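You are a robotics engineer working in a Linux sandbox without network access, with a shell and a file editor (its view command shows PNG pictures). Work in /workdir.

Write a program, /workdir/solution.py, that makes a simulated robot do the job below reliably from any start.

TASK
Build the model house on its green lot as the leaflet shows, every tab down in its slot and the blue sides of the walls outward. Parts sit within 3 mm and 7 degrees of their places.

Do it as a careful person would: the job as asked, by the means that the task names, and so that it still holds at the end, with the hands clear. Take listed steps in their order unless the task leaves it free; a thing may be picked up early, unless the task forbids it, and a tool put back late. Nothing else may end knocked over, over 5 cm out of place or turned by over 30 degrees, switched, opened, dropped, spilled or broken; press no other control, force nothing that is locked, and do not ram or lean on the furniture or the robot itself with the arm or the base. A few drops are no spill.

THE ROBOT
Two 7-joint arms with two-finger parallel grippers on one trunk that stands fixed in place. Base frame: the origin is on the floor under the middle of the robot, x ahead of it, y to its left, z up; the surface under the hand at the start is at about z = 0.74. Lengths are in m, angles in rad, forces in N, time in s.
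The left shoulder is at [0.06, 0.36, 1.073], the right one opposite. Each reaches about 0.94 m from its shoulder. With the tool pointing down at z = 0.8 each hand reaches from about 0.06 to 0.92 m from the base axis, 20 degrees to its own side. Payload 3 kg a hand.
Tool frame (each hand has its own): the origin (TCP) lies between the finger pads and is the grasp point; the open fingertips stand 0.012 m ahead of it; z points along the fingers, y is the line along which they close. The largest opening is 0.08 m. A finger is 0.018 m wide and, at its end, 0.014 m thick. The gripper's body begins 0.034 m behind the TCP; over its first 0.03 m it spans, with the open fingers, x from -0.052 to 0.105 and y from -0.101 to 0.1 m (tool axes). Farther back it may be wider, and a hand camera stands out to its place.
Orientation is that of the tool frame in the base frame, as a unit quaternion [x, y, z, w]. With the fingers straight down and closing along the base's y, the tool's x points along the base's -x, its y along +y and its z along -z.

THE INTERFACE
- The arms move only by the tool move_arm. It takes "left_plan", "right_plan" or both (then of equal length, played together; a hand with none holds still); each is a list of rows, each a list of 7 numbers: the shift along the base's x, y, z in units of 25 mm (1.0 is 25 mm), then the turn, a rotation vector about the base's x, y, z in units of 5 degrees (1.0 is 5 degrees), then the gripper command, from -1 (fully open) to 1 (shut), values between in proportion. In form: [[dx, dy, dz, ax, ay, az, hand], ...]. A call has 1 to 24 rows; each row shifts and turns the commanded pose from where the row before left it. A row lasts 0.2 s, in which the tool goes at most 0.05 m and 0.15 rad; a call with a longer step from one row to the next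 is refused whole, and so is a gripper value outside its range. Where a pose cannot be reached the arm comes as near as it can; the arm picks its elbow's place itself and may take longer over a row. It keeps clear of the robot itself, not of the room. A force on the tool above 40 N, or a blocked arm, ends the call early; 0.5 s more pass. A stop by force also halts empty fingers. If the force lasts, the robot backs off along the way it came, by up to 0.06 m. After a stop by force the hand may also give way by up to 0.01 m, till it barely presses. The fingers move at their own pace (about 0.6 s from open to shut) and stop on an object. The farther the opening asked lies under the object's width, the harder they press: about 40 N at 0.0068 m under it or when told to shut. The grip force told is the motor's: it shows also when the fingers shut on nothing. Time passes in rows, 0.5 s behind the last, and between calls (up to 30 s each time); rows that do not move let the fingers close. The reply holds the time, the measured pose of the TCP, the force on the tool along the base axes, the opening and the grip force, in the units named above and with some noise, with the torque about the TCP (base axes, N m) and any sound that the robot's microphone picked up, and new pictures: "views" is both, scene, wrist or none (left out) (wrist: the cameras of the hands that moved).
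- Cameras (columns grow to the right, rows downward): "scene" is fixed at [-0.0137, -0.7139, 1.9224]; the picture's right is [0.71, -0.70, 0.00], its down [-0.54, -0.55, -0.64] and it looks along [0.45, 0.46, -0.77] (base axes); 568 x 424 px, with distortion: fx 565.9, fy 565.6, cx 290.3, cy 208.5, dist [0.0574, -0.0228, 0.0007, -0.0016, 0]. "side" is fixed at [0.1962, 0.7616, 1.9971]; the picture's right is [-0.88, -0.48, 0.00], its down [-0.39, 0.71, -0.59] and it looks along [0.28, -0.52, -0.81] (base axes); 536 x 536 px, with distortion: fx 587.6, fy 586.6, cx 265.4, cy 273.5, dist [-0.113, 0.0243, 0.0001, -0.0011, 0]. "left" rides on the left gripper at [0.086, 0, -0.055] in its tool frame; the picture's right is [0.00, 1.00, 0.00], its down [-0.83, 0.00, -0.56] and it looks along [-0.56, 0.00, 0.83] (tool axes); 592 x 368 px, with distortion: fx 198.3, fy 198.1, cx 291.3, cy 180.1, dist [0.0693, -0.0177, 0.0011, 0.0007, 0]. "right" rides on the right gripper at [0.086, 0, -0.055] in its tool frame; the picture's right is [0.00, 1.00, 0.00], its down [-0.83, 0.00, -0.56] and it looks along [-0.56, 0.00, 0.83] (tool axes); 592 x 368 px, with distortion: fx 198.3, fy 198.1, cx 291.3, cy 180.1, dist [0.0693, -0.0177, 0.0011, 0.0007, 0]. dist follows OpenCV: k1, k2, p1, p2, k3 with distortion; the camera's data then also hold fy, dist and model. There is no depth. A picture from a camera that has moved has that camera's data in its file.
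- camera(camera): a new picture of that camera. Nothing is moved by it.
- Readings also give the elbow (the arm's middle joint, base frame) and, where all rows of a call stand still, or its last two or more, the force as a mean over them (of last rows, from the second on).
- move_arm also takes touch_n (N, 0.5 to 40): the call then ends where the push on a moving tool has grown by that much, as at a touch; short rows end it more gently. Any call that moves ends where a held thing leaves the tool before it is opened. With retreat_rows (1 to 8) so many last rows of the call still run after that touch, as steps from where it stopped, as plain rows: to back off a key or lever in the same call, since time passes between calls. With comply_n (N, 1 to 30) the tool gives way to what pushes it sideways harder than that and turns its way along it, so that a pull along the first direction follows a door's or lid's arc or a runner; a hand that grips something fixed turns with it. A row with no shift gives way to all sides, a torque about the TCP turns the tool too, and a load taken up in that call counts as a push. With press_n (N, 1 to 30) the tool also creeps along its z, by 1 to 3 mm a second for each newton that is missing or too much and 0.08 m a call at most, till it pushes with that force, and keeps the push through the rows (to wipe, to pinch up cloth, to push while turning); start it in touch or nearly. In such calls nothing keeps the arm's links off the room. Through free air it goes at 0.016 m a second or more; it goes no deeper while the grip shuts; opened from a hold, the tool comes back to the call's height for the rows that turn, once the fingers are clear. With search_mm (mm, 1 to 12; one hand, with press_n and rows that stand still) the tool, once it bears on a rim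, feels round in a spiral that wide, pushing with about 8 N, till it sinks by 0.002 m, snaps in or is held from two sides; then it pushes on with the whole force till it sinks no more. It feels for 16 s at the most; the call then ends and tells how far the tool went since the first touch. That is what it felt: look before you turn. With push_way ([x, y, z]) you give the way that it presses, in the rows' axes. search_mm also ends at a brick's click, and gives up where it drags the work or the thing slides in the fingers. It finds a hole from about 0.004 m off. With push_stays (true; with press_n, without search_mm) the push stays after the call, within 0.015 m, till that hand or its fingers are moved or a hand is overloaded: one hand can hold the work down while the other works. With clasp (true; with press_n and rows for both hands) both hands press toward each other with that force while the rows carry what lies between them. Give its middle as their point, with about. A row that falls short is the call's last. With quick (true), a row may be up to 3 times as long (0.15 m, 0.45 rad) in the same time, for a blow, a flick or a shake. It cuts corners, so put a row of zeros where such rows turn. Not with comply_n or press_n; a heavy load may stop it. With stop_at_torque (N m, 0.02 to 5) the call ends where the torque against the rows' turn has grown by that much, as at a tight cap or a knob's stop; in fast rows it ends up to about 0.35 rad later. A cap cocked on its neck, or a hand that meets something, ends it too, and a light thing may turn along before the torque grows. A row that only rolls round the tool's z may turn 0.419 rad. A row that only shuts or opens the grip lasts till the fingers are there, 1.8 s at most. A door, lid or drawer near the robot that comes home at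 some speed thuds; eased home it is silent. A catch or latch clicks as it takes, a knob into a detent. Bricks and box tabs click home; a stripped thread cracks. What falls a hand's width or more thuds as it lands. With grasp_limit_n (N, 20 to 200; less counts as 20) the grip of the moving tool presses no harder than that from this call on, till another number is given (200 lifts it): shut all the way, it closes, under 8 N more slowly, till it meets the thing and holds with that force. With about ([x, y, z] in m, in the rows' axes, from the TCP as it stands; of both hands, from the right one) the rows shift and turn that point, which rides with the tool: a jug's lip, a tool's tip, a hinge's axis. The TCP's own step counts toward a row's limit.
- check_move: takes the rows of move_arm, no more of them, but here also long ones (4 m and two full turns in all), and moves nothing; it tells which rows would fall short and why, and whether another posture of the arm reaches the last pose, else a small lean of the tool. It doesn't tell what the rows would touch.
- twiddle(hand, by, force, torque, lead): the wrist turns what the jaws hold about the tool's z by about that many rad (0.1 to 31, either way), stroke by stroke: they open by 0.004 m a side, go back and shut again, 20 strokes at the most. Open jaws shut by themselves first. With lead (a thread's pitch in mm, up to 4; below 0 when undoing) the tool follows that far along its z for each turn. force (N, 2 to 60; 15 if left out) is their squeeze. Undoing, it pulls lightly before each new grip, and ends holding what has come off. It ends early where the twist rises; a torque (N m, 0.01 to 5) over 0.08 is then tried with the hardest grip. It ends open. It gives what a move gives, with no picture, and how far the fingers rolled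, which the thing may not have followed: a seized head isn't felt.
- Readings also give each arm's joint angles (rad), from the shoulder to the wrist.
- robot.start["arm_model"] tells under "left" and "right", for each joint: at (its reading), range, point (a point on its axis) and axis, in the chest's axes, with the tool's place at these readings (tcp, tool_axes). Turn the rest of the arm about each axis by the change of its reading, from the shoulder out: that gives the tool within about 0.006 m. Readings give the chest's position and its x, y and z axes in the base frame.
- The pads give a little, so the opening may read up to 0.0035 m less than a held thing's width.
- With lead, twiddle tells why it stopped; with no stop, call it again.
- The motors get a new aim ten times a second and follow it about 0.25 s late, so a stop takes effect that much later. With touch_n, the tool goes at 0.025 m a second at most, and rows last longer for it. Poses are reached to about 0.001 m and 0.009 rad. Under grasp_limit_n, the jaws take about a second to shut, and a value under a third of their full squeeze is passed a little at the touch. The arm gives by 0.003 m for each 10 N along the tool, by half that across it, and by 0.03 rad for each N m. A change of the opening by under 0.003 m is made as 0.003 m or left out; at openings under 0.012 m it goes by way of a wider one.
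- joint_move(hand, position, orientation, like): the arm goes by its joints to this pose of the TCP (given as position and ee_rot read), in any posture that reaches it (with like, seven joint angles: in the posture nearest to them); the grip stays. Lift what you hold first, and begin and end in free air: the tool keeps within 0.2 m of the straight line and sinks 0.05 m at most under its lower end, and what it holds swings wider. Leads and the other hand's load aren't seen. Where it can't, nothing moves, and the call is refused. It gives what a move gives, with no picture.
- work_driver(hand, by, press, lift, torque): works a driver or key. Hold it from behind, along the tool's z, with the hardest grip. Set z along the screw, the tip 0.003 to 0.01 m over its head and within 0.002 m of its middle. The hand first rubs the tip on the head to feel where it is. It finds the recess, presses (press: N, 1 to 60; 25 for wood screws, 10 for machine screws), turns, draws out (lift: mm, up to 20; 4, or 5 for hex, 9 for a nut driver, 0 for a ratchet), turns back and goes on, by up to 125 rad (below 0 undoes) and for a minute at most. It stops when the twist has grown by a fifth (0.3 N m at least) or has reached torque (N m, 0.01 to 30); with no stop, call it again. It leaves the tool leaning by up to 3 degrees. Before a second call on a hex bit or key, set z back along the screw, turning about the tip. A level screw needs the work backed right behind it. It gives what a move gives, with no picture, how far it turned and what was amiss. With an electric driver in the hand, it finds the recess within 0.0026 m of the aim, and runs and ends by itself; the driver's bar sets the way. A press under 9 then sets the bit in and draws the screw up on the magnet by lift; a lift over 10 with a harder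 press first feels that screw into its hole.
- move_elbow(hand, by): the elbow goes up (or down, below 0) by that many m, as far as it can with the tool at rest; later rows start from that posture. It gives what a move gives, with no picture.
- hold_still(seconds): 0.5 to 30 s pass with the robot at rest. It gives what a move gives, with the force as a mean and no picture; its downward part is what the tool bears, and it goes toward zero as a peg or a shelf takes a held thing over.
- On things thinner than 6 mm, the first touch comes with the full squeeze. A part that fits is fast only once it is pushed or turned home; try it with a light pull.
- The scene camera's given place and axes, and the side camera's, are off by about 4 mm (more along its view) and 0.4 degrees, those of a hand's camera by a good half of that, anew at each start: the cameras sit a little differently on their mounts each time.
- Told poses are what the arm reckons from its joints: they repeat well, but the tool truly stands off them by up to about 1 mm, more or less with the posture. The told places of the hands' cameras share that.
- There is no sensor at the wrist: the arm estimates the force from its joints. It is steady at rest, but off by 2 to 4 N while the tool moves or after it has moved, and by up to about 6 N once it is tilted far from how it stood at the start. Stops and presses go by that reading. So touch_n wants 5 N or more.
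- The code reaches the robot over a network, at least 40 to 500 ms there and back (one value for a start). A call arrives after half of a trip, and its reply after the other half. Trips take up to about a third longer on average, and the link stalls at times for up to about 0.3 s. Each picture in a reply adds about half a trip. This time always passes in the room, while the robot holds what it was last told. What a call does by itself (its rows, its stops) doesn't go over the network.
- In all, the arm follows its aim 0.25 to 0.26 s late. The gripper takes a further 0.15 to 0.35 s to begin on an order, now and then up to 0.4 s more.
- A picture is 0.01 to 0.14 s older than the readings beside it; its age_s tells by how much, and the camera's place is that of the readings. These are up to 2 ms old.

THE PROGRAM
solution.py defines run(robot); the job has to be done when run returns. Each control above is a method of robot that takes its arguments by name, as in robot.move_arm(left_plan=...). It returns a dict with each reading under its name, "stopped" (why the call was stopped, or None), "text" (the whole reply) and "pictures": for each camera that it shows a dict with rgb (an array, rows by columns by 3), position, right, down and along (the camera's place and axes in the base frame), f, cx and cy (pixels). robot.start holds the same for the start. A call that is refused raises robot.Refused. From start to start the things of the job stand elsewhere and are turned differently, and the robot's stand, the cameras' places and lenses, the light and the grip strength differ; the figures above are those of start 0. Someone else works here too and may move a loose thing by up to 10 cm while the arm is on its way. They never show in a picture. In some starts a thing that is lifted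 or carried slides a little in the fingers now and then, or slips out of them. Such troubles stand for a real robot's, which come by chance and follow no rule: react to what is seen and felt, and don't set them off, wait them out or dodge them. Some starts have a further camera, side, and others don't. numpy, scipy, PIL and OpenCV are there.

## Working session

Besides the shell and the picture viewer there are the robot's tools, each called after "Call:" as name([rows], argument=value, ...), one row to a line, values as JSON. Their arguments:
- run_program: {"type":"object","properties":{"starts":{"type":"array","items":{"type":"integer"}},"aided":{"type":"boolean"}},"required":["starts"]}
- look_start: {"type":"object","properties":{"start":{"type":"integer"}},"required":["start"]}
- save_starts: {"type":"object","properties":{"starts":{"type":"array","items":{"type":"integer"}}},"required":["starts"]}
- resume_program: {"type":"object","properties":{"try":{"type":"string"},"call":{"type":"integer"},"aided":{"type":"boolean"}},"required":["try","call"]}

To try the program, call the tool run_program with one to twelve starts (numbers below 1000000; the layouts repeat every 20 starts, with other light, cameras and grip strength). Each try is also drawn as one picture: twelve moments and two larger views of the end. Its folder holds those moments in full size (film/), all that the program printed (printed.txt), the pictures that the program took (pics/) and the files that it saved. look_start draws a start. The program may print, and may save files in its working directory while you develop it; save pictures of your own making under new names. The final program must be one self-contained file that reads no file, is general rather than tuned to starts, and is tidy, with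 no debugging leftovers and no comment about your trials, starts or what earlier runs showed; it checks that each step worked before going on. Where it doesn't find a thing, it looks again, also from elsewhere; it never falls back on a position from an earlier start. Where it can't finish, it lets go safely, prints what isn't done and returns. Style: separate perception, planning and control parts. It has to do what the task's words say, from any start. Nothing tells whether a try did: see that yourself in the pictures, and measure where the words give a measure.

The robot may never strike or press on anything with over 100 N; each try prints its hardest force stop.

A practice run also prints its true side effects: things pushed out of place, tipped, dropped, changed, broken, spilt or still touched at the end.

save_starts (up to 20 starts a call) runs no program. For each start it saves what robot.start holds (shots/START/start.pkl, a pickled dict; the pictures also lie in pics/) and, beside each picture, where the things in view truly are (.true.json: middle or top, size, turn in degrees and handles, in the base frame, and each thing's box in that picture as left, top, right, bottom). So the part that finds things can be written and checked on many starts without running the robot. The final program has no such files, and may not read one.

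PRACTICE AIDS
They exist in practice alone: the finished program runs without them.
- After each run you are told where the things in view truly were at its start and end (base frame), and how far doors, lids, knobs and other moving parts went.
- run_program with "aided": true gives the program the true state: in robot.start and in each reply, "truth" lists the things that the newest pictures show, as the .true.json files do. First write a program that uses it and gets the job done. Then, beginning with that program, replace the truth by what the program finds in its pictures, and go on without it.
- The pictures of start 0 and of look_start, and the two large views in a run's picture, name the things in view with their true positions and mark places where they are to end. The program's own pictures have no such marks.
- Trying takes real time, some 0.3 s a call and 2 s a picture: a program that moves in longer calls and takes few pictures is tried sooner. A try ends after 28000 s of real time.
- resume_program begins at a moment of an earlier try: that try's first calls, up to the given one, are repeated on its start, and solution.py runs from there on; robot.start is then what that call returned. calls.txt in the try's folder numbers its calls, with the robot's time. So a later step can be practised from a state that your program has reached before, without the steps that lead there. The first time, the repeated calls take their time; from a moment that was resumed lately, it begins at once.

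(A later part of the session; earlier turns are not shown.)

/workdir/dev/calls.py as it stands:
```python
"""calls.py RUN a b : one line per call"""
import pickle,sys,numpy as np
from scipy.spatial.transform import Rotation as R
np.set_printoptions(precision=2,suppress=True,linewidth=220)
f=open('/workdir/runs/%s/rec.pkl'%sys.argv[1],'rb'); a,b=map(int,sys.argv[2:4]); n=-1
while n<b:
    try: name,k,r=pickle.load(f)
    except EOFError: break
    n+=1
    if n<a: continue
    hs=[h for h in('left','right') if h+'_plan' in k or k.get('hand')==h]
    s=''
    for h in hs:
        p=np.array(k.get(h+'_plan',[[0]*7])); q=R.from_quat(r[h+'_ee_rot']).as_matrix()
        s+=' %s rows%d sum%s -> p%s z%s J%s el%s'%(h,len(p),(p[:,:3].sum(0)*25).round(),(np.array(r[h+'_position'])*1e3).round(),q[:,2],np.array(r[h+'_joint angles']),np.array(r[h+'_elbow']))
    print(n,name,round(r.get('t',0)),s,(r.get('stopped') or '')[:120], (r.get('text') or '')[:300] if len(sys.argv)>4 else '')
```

```bash
cd /workdir; awk '/install fence/{p=1} p' runs/012_start13/log.txt | cut -c1-200 | head -70
```

```text
 488  1142  106 install fence
 488  1142  106  locate fence
 495  1158  107   search fence v2 c2.4 e0.71 n3214 ok at [673. 532. 766.] z[ -0.   0. 100.] ERR[-0.3 -1.6  1.9]
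 495  1158  108  pick left tilt0 g[ 0.   0.  28.8] o21
 495  1158  108  pick_up fence
 498  1162  108   confirm True c2.8 e0.81 n1322 ok [-0.4  0.2 -0.1] [-0.   0.  -0.2] ERR[-0.7 -1.3  1.8]
 499  1167  108   feel left - left [0.4 0.1 0.5] [ 0.2 -0.2  0.2] F[0.2 0.1 1. ] w21.1
 500  1169  108   feel left - left [ 0.1 -0.1 -0.1] [ 0.2 -0.2  0.2] F[0.  1.1 1.1] w21.1
 501  1170  108   take w4.1 F[ 0.2  0.9 -0.1]
 502  1172  108   feel left - left [ 0.1  0.  -0.3] [0. 0. 0.] F[ 0.5  0.7 -1.9] w4.1
 502  1172  108  place left tilt7 k3 c2.8
 502  1172  108  insert left
 504  1183  108   post_observer d(tool) [122. 213. 142.]
 506  1183  109   fit_in_hand c1.8 e0.77 n2687 ok in tool [-0.6 -0.2 -0.2] [ 0.  -0.2 -0.1] ERR[-0.2 -0.4  0.8]
 506  1183  109   fit_with_lot part c1.6 e0.72 n2868 ok lot c2.5 e0.96 n31701 ok dlot [ 0.7  0.1 -0.1] [-0.   0.   0.1] seat [ 0.4  2.9 26.9] [-7.   0.1 -0.1] slack ['[0.1 0.1 0.8] [-0.1  0.  -0. ]']
 506  1183  109   lower left
 507  1189  109    feel left - left [ 0.4  1.1 -0.7] [ 0.   0.1 -0.1] F[ 0.2  1.  -2. ] w4.1
 508  1192  109    feel left - left [0.  0.  0.4] [0.1 0.  0. ] F[2.  1.9 0.3] w4.1
 510  1192  110   fit_in_hand c2.5 e0.75 n2050 ok in tool [0.6 0.  3.3] [-0.   1.5  0. ] ERR[-0.8 -1.1 -0.6]
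 510  1192  110   fit_with_lot part c2.4 e0.75 n2085 ok lot c2.6 e0.94 n33845 ok dlot [ 0.6 -0.   0.1] [-0.  0. -0.] seat [-1.4  0.1  0.1] [-6.8  1.9 -0.1] slack ['[-0.2  0.1  0.5] [-0.1 -0.  -0. ]']
 514  1197  111  fit_with_lot part c2.0 e0.56 n2442 BAD lot c2.7 e0.96 n31942 ok dlot [0.1 0.  0. ] [-0.  0.  0.] seat [ 0.1 -0.  -1.1] [ 0.2 -0.2 -0.1] slack ['[-0.2  0.1  0.5] [-0.1 -0.  -0. ]']
 514  1197  111 SAY setback: the fence is not seen to be seated
 514  1197  111 recover Setback('the fence is not seen to be seated')
 514  1197  111 install fence
 514  1197  111  locate fence
 519  1210  111   raise_elbow right 0.10->0.04
 520  1210  113   search fence v2 c0.9 e0.62 n2312 ok at [541. 150. 769.] z[  1. -13.  99.] ERR[-1.2  0.8 -0.4]
 520  1210  113  pick NONE
 520  1210  116  pick NONE
 520  1210  116 SAY setback: there was no room to take the fence
 520  1210  116 recover Setback('there was no room to take the fence')
 520  1210  116 install fence
 520  1210  116  locate fence
 524  1221  118   search fence v2 c1.7 e0.62 n2065 ok at [540. 150. 768.] z[  1. -16.  99.] ERR[-1.9  1.4 -0.5]
 524  1221  118  pick NONE
 524  1221  121  pick NONE
 524  1221  127  shove left [15.5 58.   0. ] tips 776
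 528  1244  128  confirm True c1.9 e0.60 n4708 ok [ 0.7 -1.4  0.2] [ 0.   0.  -0.2] ERR[-1.2 -0.  -0.3]
 529  1250  128  feel left - left [0.2 0.1 0. ] [ 0.2  0.1 -0.2] F[ 2.2  0.4 -0.7] w0.0
 530  1252  128  feel left TOUCH left [-14.2 -50.5   0.4] [0.  0.2 0. ] F[-0.3 -2.4 -0.3] w0.0
 531  1254  128 SAY setback: there was no room to take the fence
 531  1254  128 recover Setback('there was no room to take the fence')
 531  1254  128 install fence
 531  1254  128  locate fence
 537  1262  128   search fence v2 c1.3 e0.66 n4174 ok at [542. 147. 770.] z[ -0.   0. 100.] ERR[-0.3 -1.8  1.5]
 537  1262  129  fit_with_lot part c1.3 e0.64 n4166 ok lot c2.6 e0.83 n33662 ok dlot [-0.6 -1.4  0.7] [0.  0.  0.1] seat [ 0.4  0.7 -0.4] [ 0.2 -0.5  0.2] slack ['[ 0.4 -0.5 -0.3] [0.  0.1 0.1]']
 537  1262  129 mend
 543  1274  130   fit_with_lot part c0.0 e0.00 n0 BAD lot c2.6 e0.82 n71395 ok dlot [-0.5  0.8  0.2] [-0.  -0.  -0.1] seat [ 0.6 -0.8 -0.3] [0.  0.  0.1] slack ['[-0.3  0.2 -0. ] [-0.1 -0.1  0. ]', '[
 543  1274  131   fit_with_lot part c0.0 e0.00 n0 BAD lot c2.6 e0.83 n70677 ok dlot [0.  0.  0.1] [-0.  0. -0.] seat [ 0.   0.  -0.1] [0. 0. 0.] slack ['[-0.3  0.2 -0.1] [-0.1 -0.1  0.1]', '[-0.1 -0. 
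 543  1274  131   fit_with_lot part c0.0 e0.00 n0 BAD lot c2.6 e0.83 n70644 ok dlot [0. 0. 0.] [-0.  0. -0.] seat [-0.   0.  -0.1] [-0. -0.  0.] slack ['[-0.3  0.2 -0.1] [-0.1 -0.1  0. ]', '[-0.1 -0. 
 543  1274  132   fit_with_lot part c0.0 e0.00 n0 BAD lot c2.6 e0.83 n70550 ok dlot [-0. -0.  0.] [-0. -0.  0.] seat [-0.  0. -0.] [ 0.  0. -0.] slack ['[-0.3  0.2 -0.1] [-0.1 -0.1  0. ]', '[-0.1 -0. 
 543  1274  132   fit_with_lot part c2.4 e0.80 n5281 ok lot c2.6 e0.84 n70720 ok dlot [ 0.  -0.2  0.1] [0. 0. 0.] seat [-0.1 -0.6 -0.4] [0.6 0.3 0.1] slack ['[-0.4  0.3 -0.1] [-0.1 -0.1  0. ]', '[-0.1
 543  1274  133   fit_with_lot part c2.3 e0.89 n2211 ok lot c2.7 e0.83 n70413 ok dlot [-0.   0.1 -0.1] [-0.  0. -0.] seat [ 0.1 -0.4  0.4] [ 0.3  0.5 -0.1] slack ['[-0.3  0.2 -0.1] [-0.1 -0.1  0. ]', 
 543  1274  133   fit_with_lot part c1.2 e0.91 n266 ok lot c2.6 e0.83 n70587 ok dlot [0.  0.1 0. ] [-0. -0. -0.] seat [-0.  -0.1 -0.2] [-0.  -0.2  0.2] slack ['[-0.3  0.2 -0.2] [-0.1 -0.1  0. ]', '[-0
 543  1274  134   fit_with_lot part c2.2 e0.78 n4676 ok lot c2.7 e0.83 n70311 ok dlot [-0.  -0.1  0. ] [-0.  0. -0.] seat [-0.1 -0.4 -0.4] [0.2 0.1 0.1] slack ['[-0.4  0.3 -0.2] [-0.1 -0.1  0. ]', '[-
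 543  1274  134   fit_with_lot part c1.4 e0.86 n4404 ok lot c2.6 e0.83 n70553 ok dlot [-0.   0.1 -0. ] [ 0.  0. -0.] seat [-0.1 -0.3 -0.1] [-0.  -0.1  0.2] slack ['[-0.3  0.2 -0.2] [-0.1 -0.1  0.1]', 
 543  1274  135   fit_with_lot part c2.8 e0.78 n51716 ok lot c2.7 e0.83 n70036 ok dlot [-0.   0.2  0. ] [ 0. -0. -0.] seat [ 0.2  0.  -0.2] [0.5 0.1 0.3] slack ['[-0.   0.1 -0.2] [-0.  -0.1  0. ]', '[
 543  1274  136   fit_with_lot part c2.3 e0.89 n4022 ok lot c2.7 e0.84 n70483 ok dlot [ 0.1 -0.3  0. ] [-0.   0.   0.1] seat [ 0.1 -0.5 -0.3] [ 0.2  0.4 -0. ] slack ['[-0.4  0.3 -0.1] [-0.1 -0.1  0. ]
 543  1274  136   fit_with_lot part c2.6 e0.84 n2247 ok lot c2.7 e0.83 n70212 ok dlot [-0.   0.1 -0. ] [-0. -0. -0.] seat [ 0.4 -0.4  1. ] [0.1 0.1 0. ] slack ['[-0.3  0.2 -0.1] [-0.1 -0.1  0. ]', '[-
 543  1274  137   fit_with_lot part c1.8 e0.75 n3933 ok lot c2.7 e0.83 n70321 ok dlot [-0.  0. -0.] [-0.  0. -0.] seat [-0.3 -0.2  0.6] [0.1 0.  0. ] slack ['[-0.3  0.2 -0.2] [-0.1 -0.1  0. ]', '[-0.2
 543  1274  138   fit_with_lot part c2.0 e0.79 n3386 ok lot c2.6 e0.83 n71448 ok dlot [0.  0.1 0.1] [-0. -0. -0.] seat [ 0.2  0.2 -1.7] [ 0.   0.1 -0.1] slack ['[-0.3  0.2 -0.2] [-0.1 -0.1  0. ]', '[-
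 543  1274  138   fit_with_lot part c1.9 e0.73 n6211 ok lot c2.6 e0.84 n70365 ok dlot [-0.  -0.1  0. ] [0. 0. 0.] seat [-0.  -0.1 -1. ] [ 0.2 -0.1  0.1] slack ['[-0.3  0.2 -0.3] [-0.1 -0.1  0. ]', '[-
 543  1274  138  inspect []
 543  1274  138 withdraw
 544  1287  138 SAY the house is built
```

```bash
cd /workdir/dev; cat see.py; cat data.py | head -60; python calls.py 012_start13 505 537 | grep -n camera | cut -c1-30 | tr '\n' ' '
```

```text
"""see.py RUN scale w h name call[,call..]: state after each call, last two views with overlay, centred on the named (or held) part. Caches states."""
from replay import *
import functools
def states(run,calls):
    f=f'/tmp/{run}.states'; S=pickle.load(open(f,'rb')) if os.path.exists(f) else None
    if S is None:
        m=module(run); S={}; shots=[]
        class F(Fake):
            def __getattr__(s,name):
                g=Fake.__getattr__(s,name)
                def call(**k):
                    b=m._S.builder; W=b.world
                    S[s.n]=dict(poses=[t.pose for t in [W.stand,*W.bases,*W.parts]],table=dict(vars(W.table)),hands=[(h.name,h.eye.mount,h.eye.table_colour,h.part and W.parts.index(h.part),h.grasp,h.part_width,h.tool,h.width) for h in b.rig.hands],placed=len(b.placed))
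                    return g(**k)
                return call
        try: m.run(F(run,10**9),open(os.devnull,'w'))
        except Stop: pass
        pickle.dump(S,open(f,'wb'))
    return S
from data import *
def scene(run,n,pics=None):
    """world as believed after call n (just before n+1), with the views of the given calls"""
    S=states(run,0)[n]; w=World(); vars(w.table).update(S['table'])
    for t,p in zip([w.stand,*w.bases,*w.parts],S['poses']): t.pose=p
    eyes={}; w.held=None; w.S=S
    for name,mount,col,part,grasp,pw,tool,width in S['hands']:
        e=eyes[name]=Eye(); e.mount,e.table_colour=mount,col
        if part is not None: w.held,w.tool,w.hand,w.grasp,w.width=w.parts[part],tool,name,grasp,pw
    V=[]; rd=None
    for i,(name,k,r) in enumerate(records(run)):
        if i==0: w.arms=[Arm(h,r) for h in('left','right')]; A=dict(zip(('left','right'),w.arms))
        if name!='camera': rd=r
        elif i in (pics or (n-1,n)):
            h=k['camera']; o='left' if h=='right' else 'right'; w.truth=r.get('truth')
            V.append(View(eyes[h],r['pictures'][h],fingers(tool_of(rd,h),rd[h+'_gripper_width'])+A[o].shape(tool_of(rd,o),rd[o+'_gripper_width'],np.array(rd[o+'_joint angles'])),w.known(),w.table))
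        if i>=n: break
    return w,V
if __name__=='__main__':
    run,sc,W,H,name=sys.argv[1:6]; ims=[]
    for n in sys.argv[6:]:
        pics=list(map(int,n.split(','))); w,V=scene(run,pics[-1],pics if len(pics)>1 else None); p=w.held if name=='held' else w.parts[int(name)]
        ims+=[overlay(v,w.known(w.stand),float(sc),(p.middle,(int(W),int(H)))) for v in V]
    sheet(ims,min(4,len(ims)))
import pickle,sys,time
sys.path.insert(0,'/workdir/dev')
from sol import *
import sol
np.set_printoptions(precision=2,suppress=True,linewidth=170)
KINDS=[LOT,HALL,CROSS,CROSS,WINDOW_WALL,DOOR_WALL,GABLE,GABLE,FENCE,CHIMNEY,PORCH,CYPRESS,CYPRESS,CHERRY,SIGN,ROOF]
def tool_of(rd,h): return pose(Rotation.from_quat(rd[h+'_ee_rot']).as_matrix(),rd[h+'_position'])
def load(s):
    TT,AM,L=pickle.load(open(f'/workdir/runs/007_start{s}/log.pkl','rb'))
    eyes={h:Eye() for h in('left','right')}; V=[]; table=Table()
    for tag,h,rd,p in L:
        p=dict(p); p['rgb']=cv2.imdecode(p['rgb'],1); o='left' if h=='right' else 'right'
        parts=fingers(tool_of(rd,h),rd[h+'_gripper_width'])+fingers(tool_of(rd,o),.08)+[Thing(PALM,tool_of(rd,o))]
        v=View(eyes[h],p,parts,[],table); v.tag=tag; v.hand=h; V.append(v)
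    table.find_edges(V[:8]); things=[]
    for k,t in zip(KINDS,TT):
        R=turn(EZ,t['yaw']*DEG); T=shift(t['centre'])@R@shift(-k.body.middle); th=Thing(k,T); th.truth=t; things.append(th)
    return eyes,V,things
def overlay(v,things,scale=1,box=None):
    v.expect([]); c=v.backdrop.copy().draw([t for t in things if t.pose is not None],v.camera)
    im=cv2.resize(v.rgb[:,:,::-1],None,fx=scale,fy=scale,interpolation=cv2.INTER_CUBIC)
    for t in things:
        if t.pose is None: continue
        e=match_edges(v,t,c,2)
        if e is None: continue
        px=v.pixels(apply(inverse(v.camera),e.point))
        for p,m,s in zip(px,e.miss,e.sure):
            q=((p+.5)*scale-.5).round().astype(int)
            if 0<=q[0]<im.shape[1] and 0<=q[1]<im.shape[0]: im[q[1],q[0]]=(0,255,255) if abs(m)<1 and s>.5 else (0,0,255)
    if box is not None:
        c=(v.pixels(apply(inverse(v.camera),box[0]))*scale); im=cv2.getRectSubPix(im,box[1],tuple(np.round(c)+(np.array(box[1])%2==0)*.5))
    return im[::-1,::-1].copy()
def sheet(ims,cols,name='/workdir/v/a.png'):
    ims=list(ims)
    while len(ims)%cols: ims.append(ims[0]*0)
    cv2.imwrite(name,np.vstack([np.hstack(ims[i:i+cols]) for i in range(0,len(ims),cols)]))
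def rectify(v,T,xr,yr,res,grid=10,ax=(0,1),off=0):
    a=np.arange(xr[0],xr[1],res); b=np.arange(yr[1],yr[0],-res); A,B=np.meshgrid(a,b); X=np.full(A.shape+(3,),off*MM); X[...,ax[0]]=A*MM; X[...,ax[1]]=B*MM
    p=v.pixels(apply(inverse(v.camera)@T,X)).astype(np.float32); im=cv2.remap(v.rgb,p,None,cv2.INTER_CUBIC)[:,:,::-1].copy()
    if grid:
        ov=im.copy()
        for g in range(int(np.ceil(xr[0]/grid))*grid,int(xr[1]),grid):
            x=int(round((g-xr[0])/res)); cv2.line(ov,(x,0),(x,im.shape[0]),(0,255,255),1)
            if g%(2*grid)==0: cv2.putText(im,str(g),(x+1,12),0,0.4,(0,0,255),1)
        for g in range(int(np.ceil(yr[0]/grid))*grid,int(yr[1]),grid):
            y=int(round((yr[1]-g)/res)); cv2.line(ov,(0,y),(im.shape[1],y),(0,255,255),1)
            if g%(2*grid)==0: cv2.putText(im,str(g),(1,y-1),0,0.4,(0,0,255),1)
        im=cv2.addWeighted(im,0.75,ov,0.25,0)
    return im
def calibrate(eyes,V,things):
    lot=things[0]; W=V[:14]
    for v in W: v.expect([t for t in things[1:] if t.truth['tilt']<5])
    m={e:Freedom(np.eye(4),(2,2,4),.35) for e in eyes.values()}
    adjust({lot:Freedom(lot.pose,(5,5,2),(.1,.1,3))},W,(6,5,4,3,2,2),{v:Freedom(np.eye(4),.3,.08) for v in W},m)
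    return m
def load_world(s):
    P,T=pickle.load(open(f'/workdir/dev/world{s}.pkl','rb')); w=World(); vars(w.table).update(T)
    for t,p in zip([w.stand,*w.bases,*w.parts],P): t.pose=p
    return w
1:505 camera 0    2:506 camera 0    5:509 camera 0    6:510 camera 0    9:513 camera 0    10:514 camera 0    13:517 camera 0    16:520 camera 0    18:522 camera 0    20:524 camera 0    24:528 camera 0    31:535 camera 0    33:537 camera 0    
```

```bash
cd /workdir; sed -n 1,393p src/c_perception.py
```

```text
# =============================================================================================
# Perception
# =============================================================================================

# A colour is told relative to the table's: the logarithm of its brightness, and of its red and
# its blue over its green. Each paint is a mixture of (share, three means, three spreads).
PAINT_COLOURS = {
    TABLE: [(0.7, 0.0, 0.0, 0.0, 0.12, 0.012, 0.015), (0.3, -0.25, 0.005, -0.005, 0.22, 0.02, 0.025)],
    WHITE: [(0.42, 0.25, 0.03, -0.065, 0.18, 0.015, 0.02), (0.45, -0.25, 0.035, -0.075, 0.32, 0.025, 0.035),
            (0.13, -1.0, 0.05, -0.12, 0.3, 0.035, 0.035)],
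    BLUE: [(0.68, -0.7, -0.23, 0.07, 0.32, 0.05, 0.038), (0.22, -0.95, -0.1, 0.02, 0.35, 0.07, 0.06),
           (0.1, -1.35, -0.27, 0.0, 0.25, 0.05, 0.06)],
    GLASS: [(0.6, -1.3, -0.26, -0.04, 0.3, 0.08, 0.09), (0.4, -1.1, 0.0, -0.05, 0.4, 0.1, 0.09)],
    RED: [(0.5, -0.55, 0.65, -0.06, 0.35, 0.22, 0.05), (0.25, -0.7, 0.35, -0.12, 0.5, 0.17, 0.08),
          (0.25, -1.3, 0.78, -0.22, 0.4, 0.1, 0.09)],
    WOOD: [(0.52, -0.05, 0.16, -0.29, 0.18, 0.025, 0.045), (0.36, -0.6, 0.17, -0.31, 0.35, 0.035, 0.055),
           (0.12, -1.3, 0.23, -0.42, 0.3, 0.04, 0.06)],
    FLOOR: [(0.55, -0.3, 0.28, -0.37, 0.28, 0.04, 0.055), (0.45, -1.15, 0.23, -0.3, 0.35, 0.045, 0.07)],
    LAWN: [(0.8, -0.42, -0.25, -0.56, 0.16, 0.025, 0.04), (0.2, -0.8, -0.22, -0.53, 0.3, 0.05, 0.08)],
    SOIL: [(1.0, -1.35, 0.2, -0.16, 0.25, 0.07, 0.09)],
    SLOT: [(0.6, -1.35, 0.05, -0.34, 0.5, 0.2, 0.2), (0.4, -1.7, 0.11, -0.08, 0.5, 0.07, 0.08)],
    SLATE: [(0.7, -0.6, -0.01, 0.025, 0.18, 0.015, 0.018), (0.3, -1.1, 0.02, -0.03, 0.28, 0.05, 0.08)],
    PINK: [(1.0, -0.15, 0.39, 0.11, 0.24, 0.035, 0.03)],
    LEAF: [(0.7, -0.9, -0.27, -0.43, 0.25, 0.05, 0.07), (0.3, -1.45, -0.27, -0.43, 0.22, 0.06, 0.11)],
    BARK: [(1.0, -0.9, 0.2, -0.21, 0.3, 0.06, 0.07)],
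    PAPER: [(0.7, 0.25, 0.04, -0.09, 0.2, 0.025, 0.04), (0.3, -0.3, 0.0, -0.15, 0.45, 0.12, 0.2)],
    BRICK: [(0.35, -1.1, -0.01, 0.02, 0.26, 0.02, 0.02), (0.35, -1.2, 0.03, -0.14, 0.22, 0.11, 0.07),
            (0.3, -1.6, -0.14, -0.2, 0.3, 0.09, 0.16)],
}
DARK_FLOOR = 8.0
# Colours are quantised on a scale that is finest near grey.
COLOUR_SCALE = np.array([2.0, 0.08, 0.08], np.float32)
COLOUR_LOW = np.array([-0.95, -2.8, -3.1], np.float32)
COLOUR_STEP = np.array([0.03, 0.1, 0.1], np.float32)
COLOUR_BINS = (46, 62, 55)


def colour_odds():
    """For every paint, the log-likelihood of every quantised colour."""
    axes = [scale * np.sinh(low + step * (np.arange(bins) + 0.5))
            for scale, low, step, bins in zip(COLOUR_SCALE, COLOUR_LOW, COLOUR_STEP, COLOUR_BINS)]
    odds = np.zeros((len(PAINT_COLOURS) + 1, np.prod(COLOUR_BINS)), np.float32)
    for paint, mixture in PAINT_COLOURS.items():
        density = 0
        for share, *numbers in mixture:
            bells = [np.exp(-0.5 * ((axis - mean) / spread) ** 2) / (2.507 * spread)
                     for axis, mean, spread in zip(axes, numbers[:3], numbers[3:])]
            density = density + share * np.einsum('i,j,k->ijk', *bells).ravel()
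        odds[paint] = np.log(density + 0.3)
    odds[ANYTHING] = 1.0
    return odds


def typical_tone(mixture):
    _, light, red, blue = mixture[0][:4]
    return np.exp(light - (red + blue) / 3 + np.array([red, 0, blue]))


COLOUR_ODDS = colour_odds()
PAINT_TONES = np.array([np.ones(3)] + [typical_tone(PAINT_COLOURS[paint]) for paint in sorted(PAINT_COLOURS)])


def colour_of(logs):
    return np.stack([logs.mean(-1), logs[..., 0] - logs[..., 1], logs[..., 2] - logs[..., 1]], -1)


class Canvas:
    """What a pinhole camera would see of the known things: the paint and 1 / depth of each pixel."""
    NEAREST = 0.015

    def __init__(self, lens, paint, nearness):
        self.lens, self.paint, self.nearness = lens, paint, nearness

    def copy(self):
        return Canvas(self.lens, self.paint.copy(), self.nearness.copy())

    def draw(self, things, camera):
        for thing in things:
            relative = inverse(camera) @ thing.pose
            eye = inverse(relative)[:3, 3]
            for lift, patches in ((1.0, thing.kind.faces), (1.0001, thing.kind.decals)):
                for patch in patches:
                    distance = (patch.points[0] - eye) @ patch.normal
                    if distance < -1e-5:
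                        plane = relative[:3, :3] @ patch.normal * (lift / distance)
                        self.fill(apply(relative, patch.points), plane, patch.paint)
        return self

    def cropped(self, points):
        """The part of a polygon that lies in front of the camera."""
        depths, kept = points[:, 2] - self.NEAREST, []
        if depths.min() >= 0:
            return points
        for k in range(len(points)):
            if depths[k - 1] * depths[k] < 0:
                kept.append(points[k] + (points[k - 1] - points[k]) * depths[k] / (depths[k] - depths[k - 1]))
            if depths[k] >= 0:
                kept.append(points[k])
        return np.array(kept)

    def fill(self, points, plane, paint):
        if points[:, 2].max() < self.NEAREST:
            return
        points = self.cropped(points)
        nearest, farthest = points[:, 2].min(), points[:, 2].max()
        focal, centre = self.lens
        pixels = points[:, :2] / points[:, 2:] * focal + centre
        x0, y0 = np.maximum(pixels.min(0), 0).astype(int)
        x1, y1 = np.minimum(pixels.max(0) + 2, self.paint.shape[::-1]).astype(int)
        if x1 <= x0 or y1 <= y0:
            return
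        mask = np.zeros((y1 - y0, x1 - x0), np.uint8)
        cv2.fillConvexPoly(mask, np.round((pixels - (x0, y0)) * 16).astype(np.int32), 1, shift=4)
        nearness = ((np.arange(x0, x1) - centre[0]) * (plane[0] / focal) + plane[2]
                    + (np.arange(y0, y1)[:, None] - centre[1]) * (plane[1] / focal))
        nearness = np.clip(nearness, 1 / farthest, 1.0001 / nearest)
        front = (mask > 0) & (nearness > self.nearness[y0:y1, x0:x1])
        self.nearness[y0:y1, x0:x1][front] = nearness[front]
        self.paint[y0:y1, x0:x1][front] = paint


class Table:
    """The table top: its height and the corners of the part known to be there."""

    def __init__(self):
        self.height, self.low, self.high = 0.74, np.array([0.35, -0.55]), np.array([1.1, 0.55])

    def grid(self, low, high, cell):
        xs, ys = [np.arange(low[k], high[k], cell) for k in (0, 1)]
        return np.stack(np.meshgrid(xs, ys, [self.height], indexing='ij'), -1)[:, :, 0].astype(np.float32)

    def inset(self, point):
        """How far a point lies inside the edges."""
        return np.minimum(point[:2] - self.low, self.high - point[:2]).min()

    def find_edges(self, views):
        """Its near and side edges are the innermost steps in brightness that run all the way along."""
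        xs, steps = self.brightness_steps(views, (0.2, -0.45), (0.4, 0.45), 0)
        self.low[0] = xs[steps > 0.08].max(initial=0.28)
        ys, steps = self.brightness_steps(views, (0.45, -0.95), (1.05, 0.95), 1)
        for corner, side in ((self.low, -1), (self.high, 1)):
            corner[1] = side * np.abs(ys[(side * ys > 0.45) & (steps > 0.08)]).min(initial=0.75)

    def brightness_steps(self, views, low, high, axis):
        """Places along one axis, and the typical change in brightness at each."""
        grid, steps = np.moveaxis(self.grid(low, high, 5 * MM), axis, 1), []
        for view in views:
            local = apply(inverse(view.camera), grid)
            index = view.index(view.pixels(local))
            light = np.where(view.blind.take(index) | (local[..., 2] < 0.05), np.nan, view.rgb[..., 1].take(index))
            steps.append(np.abs(np.log((light[:, 2:] + DARK_FLOOR) / (light[:, :-2] + DARK_FLOOR))))
        return grid[0, 1:-1, axis], np.ma.median(np.ma.masked_invalid(np.vstack(steps)), 0).filled(0)


class Eye:
    """What has been learnt about one hand's camera: its true place on the mount, and its colour cast."""

    def __init__(self):
        self.mount = np.eye(4)
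        self.table_colour = None


class View:
    """One picture of a hand's camera, undistorted, with its colours told relative to the table's."""

    def __init__(self, eye, picture, robot_parts, things, table):
        self.eye, self.slack, self.table = eye, np.eye(4), table
        axes = np.array([picture['right'], picture['down'], picture['along']]).T
        self.told = pose(Rotation.from_matrix(axes).as_matrix(), picture['position'])
        self.focal, self.centre = picture['f'], np.array([picture['cx'], picture['cy']]) - 0.5
        self.size = np.array(picture['rgb'].shape[1::-1])
        lenses = [np.array([[self.focal, 0, self.centre[0]], [0, focal_y, self.centre[1]], [0, 0, 1]])
                  for focal_y in (picture.get('fy', self.focal), self.focal)]
        maps = cv2.initUndistortRectifyMap(lenses[0], np.array(picture.get('dist', [0.0] * 5), float), None,
                                           lenses[1], tuple(self.size), cv2.CV_32FC1)
        rgb = cv2.remap(np.ascontiguousarray(picture['rgb']), *maps, cv2.INTER_CUBIC)
        self.blind = self.blind_spots(maps, robot_parts)
        self.rgb = cv2.GaussianBlur(rgb, (0, 0), 0.6)
        logs = np.log(self.rgb.astype(np.float32) + DARK_FLOOR)
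        self.table_colour = self.balance(logs, things)
        colours = colour_of(logs - self.table_colour.astype(np.float32))
        bins = ((np.arcsinh(colours / COLOUR_SCALE) - COLOUR_LOW) / COLOUR_STEP).astype(np.int32)
        self.code = np.ravel_multi_index(np.moveaxis(bins, -1, 0), COLOUR_BINS, mode='clip').astype(np.int32)
        self.backdrop = self.inland = self.odds = None

    @property
    def camera(self):
        return self.told @ self.eye.mount @ self.slack

    def blank(self):
        shape = self.size[::-1]
        return Canvas((self.focal, self.centre), np.zeros(shape, np.uint8), np.full(shape, 0.1, np.float32))

    def blind_spots(self, maps, robot_parts):
        """Pixels that show the robot itself or lie outside the picture."""
        hidden = self.blank().draw(robot_parts, self.camera).nearness > 0.1
        hidden |= (maps[0] < 0) | (maps[0] > self.size[0] - 1) | (maps[1] < 0) | (maps[1] > 0.92 * self.size[1])
        hidden[[0, -1]] = hidden[:, [0, -1]] = True
        return cv2.dilate(hidden.astype(np.uint8), np.ones((7, 7), np.uint8)) > 0

    def bare_table(self):
        canvas, camera = self.blank(), self.camera.astype(np.float32)
        across, down = [((np.arange(n) - c) / self.focal).astype(np.float32) for n, c in zip(self.size, self.centre)]
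        rays = [row[0] * across + row[1] * down[:, None] + row[2] for row in camera[:3]]
        nearness = np.maximum(rays[2] / np.float32(self.table.height - camera[2, 3]), 0.1)
        canvas.paint[:] = TABLE
        for k in (0, 1):
            reach = camera[k, 3] + rays[k] / nearness
            canvas.paint[(reach < self.table.low[k]) | (reach > self.table.high[k])] = ANYTHING
        canvas.nearness[:] = nearness
        return canvas

    def balance(self, logs, things):
        """The table's colour in this picture: the commonest grey where the table ought to be."""
        logs = logs[::3, ::3][((self.bare_table().draw(things, self.camera).paint == TABLE) & ~self.blind)[::3, ::3]]
        colours, known = colour_of(logs), self.eye.table_colour
        if len(logs) < 300:
            return np.full(3, 4.9) if known is None else known
        cast = np.median(colours[:, 1:], 0) if known is None else colour_of(known)[1:]
        for tolerance in (0.04, 0.03, 0.02):
            grey = (np.abs(colours[:, 1:] - cast) < tolerance).all(1) & (colours[:, 0] > 4.1)
            if grey.sum() < 300:
                return np.median(logs, 0) if known is None else known
            if known is None:
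                cast = np.median(colours[grey, 1:], 0)
        tint = np.array([cast[0], 0, cast[1]])
        self.eye.table_colour = np.percentile(colours[grey, 0], 65) + tint - tint.mean()
        return self.eye.table_colour

    def expect(self, things):
        """Take these things as known, so that only what they don't explain counts as evidence."""
        self.backdrop = self.bare_table().draw([thing for thing in things if thing.pose is not None], self.camera)
        self.backdrop.nearness[self.blind] = 1000
        self.backdrop.paint[self.backdrop.paint == PAPER] = ANYTHING
        nearby = [grow(self.backdrop.paint, np.ones((5, 5), np.uint8)) for grow in (cv2.dilate, cv2.erode)]
        self.inland = nearby[0] == nearby[1]
        self.odds = np.max([COLOUR_ODDS[paint, self.code] - doubt
                            for paint, doubt in zip([self.backdrop.paint, *nearby], (0, 0.7, 0.7))], 0)

    def pixels(self, local):
        """Pixel places of points in the camera's frame."""
        return local[..., :2] * (self.focal / np.maximum(local[..., 2:], 1e-3)) + self.centre

    def index(self, pixels):
        """Flat indices of pixel places; what falls outside lands on the blind border."""
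        columns = np.clip(pixels[..., 0] + 0.5, 0, self.size[0] - 1).astype(np.int32)
        return np.clip(pixels[..., 1] + 0.5, 0, self.size[1] - 1).astype(np.int32) * self.size[0] + columns

    def evidence(self, local, paints):
        """How much better these paints explain the picture at these points, and which are in sight."""
        index = self.index(self.pixels(local))
        in_sight = (local[..., 2] > 0.02) & (self.backdrop.nearness.take(index) * (local[..., 2] - 2 * MM) < 1)
        gain = COLOUR_ODDS.take(paints * COLOUR_ODDS.shape[1] + self.code.take(index)) - self.odds.take(index)
        return np.clip(gain, -3, np.float32(3) * (self.backdrop.paint.take(index) != ANYTHING)) * in_sight, in_sight


def colour_scores(kind, poses, views, samples):
    """For each pose: the evidence summed over the pixels the thing would cover, and their number."""
    skin = kind.skin
    points, normals, paints = skin.point[:samples], skin.normal[:samples], skin.paint[:samples]
    scores, covered = np.zeros((2, len(poses)))
    for view in views:
        relative = (inverse(view.camera) @ poses).astype(np.float32)
        axes, origins = relative[:, :3, :3], relative[:, None, :3, 3]
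        local = points @ axes.transpose(0, 2, 1) + origins
        eyes = -(origins @ axes)[:, 0]
        facing = eyes @ normals.T - (points * normals).sum(1)
        seen = skin.seen[((eyes - kind.body.middle) @ SIGHT_LINES.T).argmax(1), :samples]
        gain, in_sight = view.evidence(local, paints)
        area = np.maximum(facing, 0) * (seen & in_sight) / np.maximum(local[..., 2], 0.02) ** 3
        area *= view.focal ** 2 * skin.area / len(points)
        scores += (gain * area).sum(1)
        covered += area.sum(1)
    return scores, covered


def match_edges(view, thing, canvas, reach):
    """Look across each edge of the thing that is in sight for the edge in the picture, up to `reach` px off."""
    edge, relative = thing.kind.outline, inverse(view.camera) @ thing.pose
    to_eye = inverse(relative)[:3, 3] - edge.point
    contour = (to_eye * edge.beyond).sum(1) <= 0
    local = apply(relative, edge.point)
    live = np.flatnonzero(((to_eye * edge.normal).sum(1) > 0) & (contour | ~edge.rounded) & (local[:, 2] > 0.02))
    local = local[live]
    pixels = view.pixels(local)
    stroke = view.pixels(local + edge.tangent[live] @ relative[:3, :3].T * edge.length[live, None]) - pixels
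    outward = unit(stroke[:, ::-1] * (-1, 1))
    inner, outer = view.index(pixels - 1.0 * outward), view.index(pixels + 2.0 * outward)
    nearness = np.maximum(canvas.nearness.take(inner), canvas.nearness.take(outer))
    clear = (nearness * (local[:, 2] - 6 * MM) < 1) & (canvas.paint.take(inner) == edge.paint[live])
    live, local, pixels, outward, outer = live[clear], local[clear], pixels[clear], outward[clear], outer[clear]
    if not len(live):
        return None
    offsets = np.arange(-reach - 1, reach + 1.01, 0.5)
    places = (pixels[:, None] + offsets[:, None] * outward[:, None]).astype(np.float32)
    profile = cv2.remap(view.rgb, places, None, cv2.INTER_LINEAR) * np.exp(-view.table_colour)
    slope = profile[:, 3:] + profile[:, 2:-1] - profile[:, 1:-2] - profile[:, :-3]
    offsets = (offsets[3:] + offsets[:-3]) / 2
    contrast = PAINT_TONES[canvas.paint.take(outer)] - PAINT_TONES[edge.paint[live]]
    strength = np.maximum((slope * unit(contrast)[:, None]).sum(2), 0.6 * np.linalg.norm(slope, axis=2))
    before, peak, after = strength[:, :-2], strength[:, 1:-1], strength[:, 2:]
    merit = np.where((peak >= before) & (peak > after), np.sqrt(peak), 0) * np.exp(-0.7 * (offsets[1:-1] / reach) ** 2)
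    best = np.arange(len(live)), merit.argmax(1)
    miss = offsets[1:-1][best[1]] + 0.25 * (before - after)[best] / np.minimum((before + after - 2 * peak)[best], -1e-6)
    push = np.c_[outward, -(outward * local[:, :2]).sum(1) / local[:, 2]] * (view.focal / local[:, 2:])
    return SimpleNamespace(
        point=apply(view.camera, local), push=push @ view.camera[:3, :3].T, miss=np.clip(miss, -reach, reach),
        sure=np.clip(peak[best] / (0.11 * np.sqrt(profile.mean((1, 2)) + 0.05)) - 0.3, 0, 1) * (merit[best] > 0),
        blur=np.hypot(0.7, 0.5 * MM * view.focal / local[:, 2]),
        weight=np.linalg.norm(stroke[clear], axis=1) * np.where(contour[live], 1, 0.5)
        * np.where(contrast.any(1), 1, 0.4))


class Freedom:
    """A small unknown motion in a given frame, and how far it is expected to go (mm, degrees)."""

    def __init__(self, frame, shifts, turns):
        self.frame, self.step = frame, np.zeros(6)
        self.spread = np.r_[np.broadcast_to(shifts, 3) * MM, np.broadcast_to(turns, 3) * DEG]

    @property
    def motion(self):
        return shift(self.step[:3]) @ turn(self.step[3:])

    def moved(self, T):
        return self.frame @ self.motion @ inverse(self.frame) @ T


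def leverage(frame, edges):
    """How each matched edge moves in the picture with a small motion in this frame."""
    return np.c_[edges.push @ frame[:3, :3], np.cross(edges.point - frame[:3, 3], edges.push) @ frame[:3, :3]]


def adjust(fits, views, reaches=(4, 3, 2, 2), slacks=None, mounts=None):
    """Fit things to the edges in the views, whose backdrops must leave them out.

    fits, slacks and mounts give a Freedom for each thing, view and eye that may move.
    """
    slacks, mounts = slacks or {}, mounts or {}
    freedoms = [*fits.values(), *slacks.values(), *mounts.values()]
    columns = {id(freedom): slice(6 * k, 6 * k + 6) for k, freedom in enumerate(freedoms)}
    stiffness = np.concatenate([freedom.spread for freedom in freedoms]) ** -2.0
    starts = {thing: thing.pose for thing in fits}
    starts.update({view: view.slack for view in slacks})
    starts.update({eye: eye.mount for eye in mounts})
    for reach in reaches:
        rows, misses, weights = [np.zeros((0, len(stiffness)))], [[]], [[]]
        for view in views:
            canvas = view.backdrop.copy().draw(fits, view.camera)
            for thing, freedom in fits.items():
                edges = match_edges(view, thing, canvas, reach)
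                if edges is None:
                    continue
                row = np.zeros((len(edges.miss), len(stiffness)))
                row[:, columns[id(freedom)]] = leverage(freedom.frame @ freedom.motion, edges)
                for wobble in (slacks.get(view), mounts.get(view.eye)):
                    if wobble:
                        row[:, columns[id(wobble)]] = -leverage(view.camera, edges)
                rows.append(row)
                misses.append(edges.miss)
                weights.append(0.05 * edges.sure * edges.weight / edges.blur ** 4)
        rows, misses, weights = np.vstack(rows), np.concatenate(misses), np.concatenate(weights)
        steps, change = np.concatenate([freedom.step for freedom in freedoms]), np.zeros(len(stiffness))
        for tolerance in (0.6 * reach, 0.4 * reach, 0.25 * reach):
            weighted = rows.T * (weights / (1 + ((misses - rows @ change) / tolerance) ** 2))
            change = np.linalg.solve(weighted @ rows + np.diag(stiffness), weighted @ misses - stiffness * steps)
        for freedom in freedoms:
            freedom.step = freedom.step + change[columns[id(freedom)]]
        for thing, freedom in fits.items():
            thing.pose = freedom.moved(starts[thing])
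        for view, freedom in slacks.items():
            view.slack = starts[view] @ freedom.motion
        for eye, freedom in mounts.items():
            eye.mount = starts[eye] @ freedom.motion


def judge(thing, views):
    """How well the thing at its pose explains the views, whose backdrops must leave it out."""
    (score,), (covered,) = colour_scores(thing.kind, thing.pose[None], views, None)
    length = found = 0
    for view in views:
        edges = match_edges(view, thing, view.backdrop.copy().draw([thing], view.camera), 2)
        if edges is not None:
            length += edges.weight.sum()
            found += edges.weight @ (edges.sure * np.exp(-0.5 * (edges.miss / edges.blur) ** 2))
    colour, edges = score / max(covered, 1), found / max(length, 1)
    return SimpleNamespace(score=max(score + 0.5 * covered, 0) * edges ** 2, covered=covered, colour=colour,
                           edges=edges, plausible=edges > 0.35 and colour > 1.2,
                           good=edges > 0.57 and colour > (0.1 if edges > 0.72 else 0.5) and covered > 100)
```

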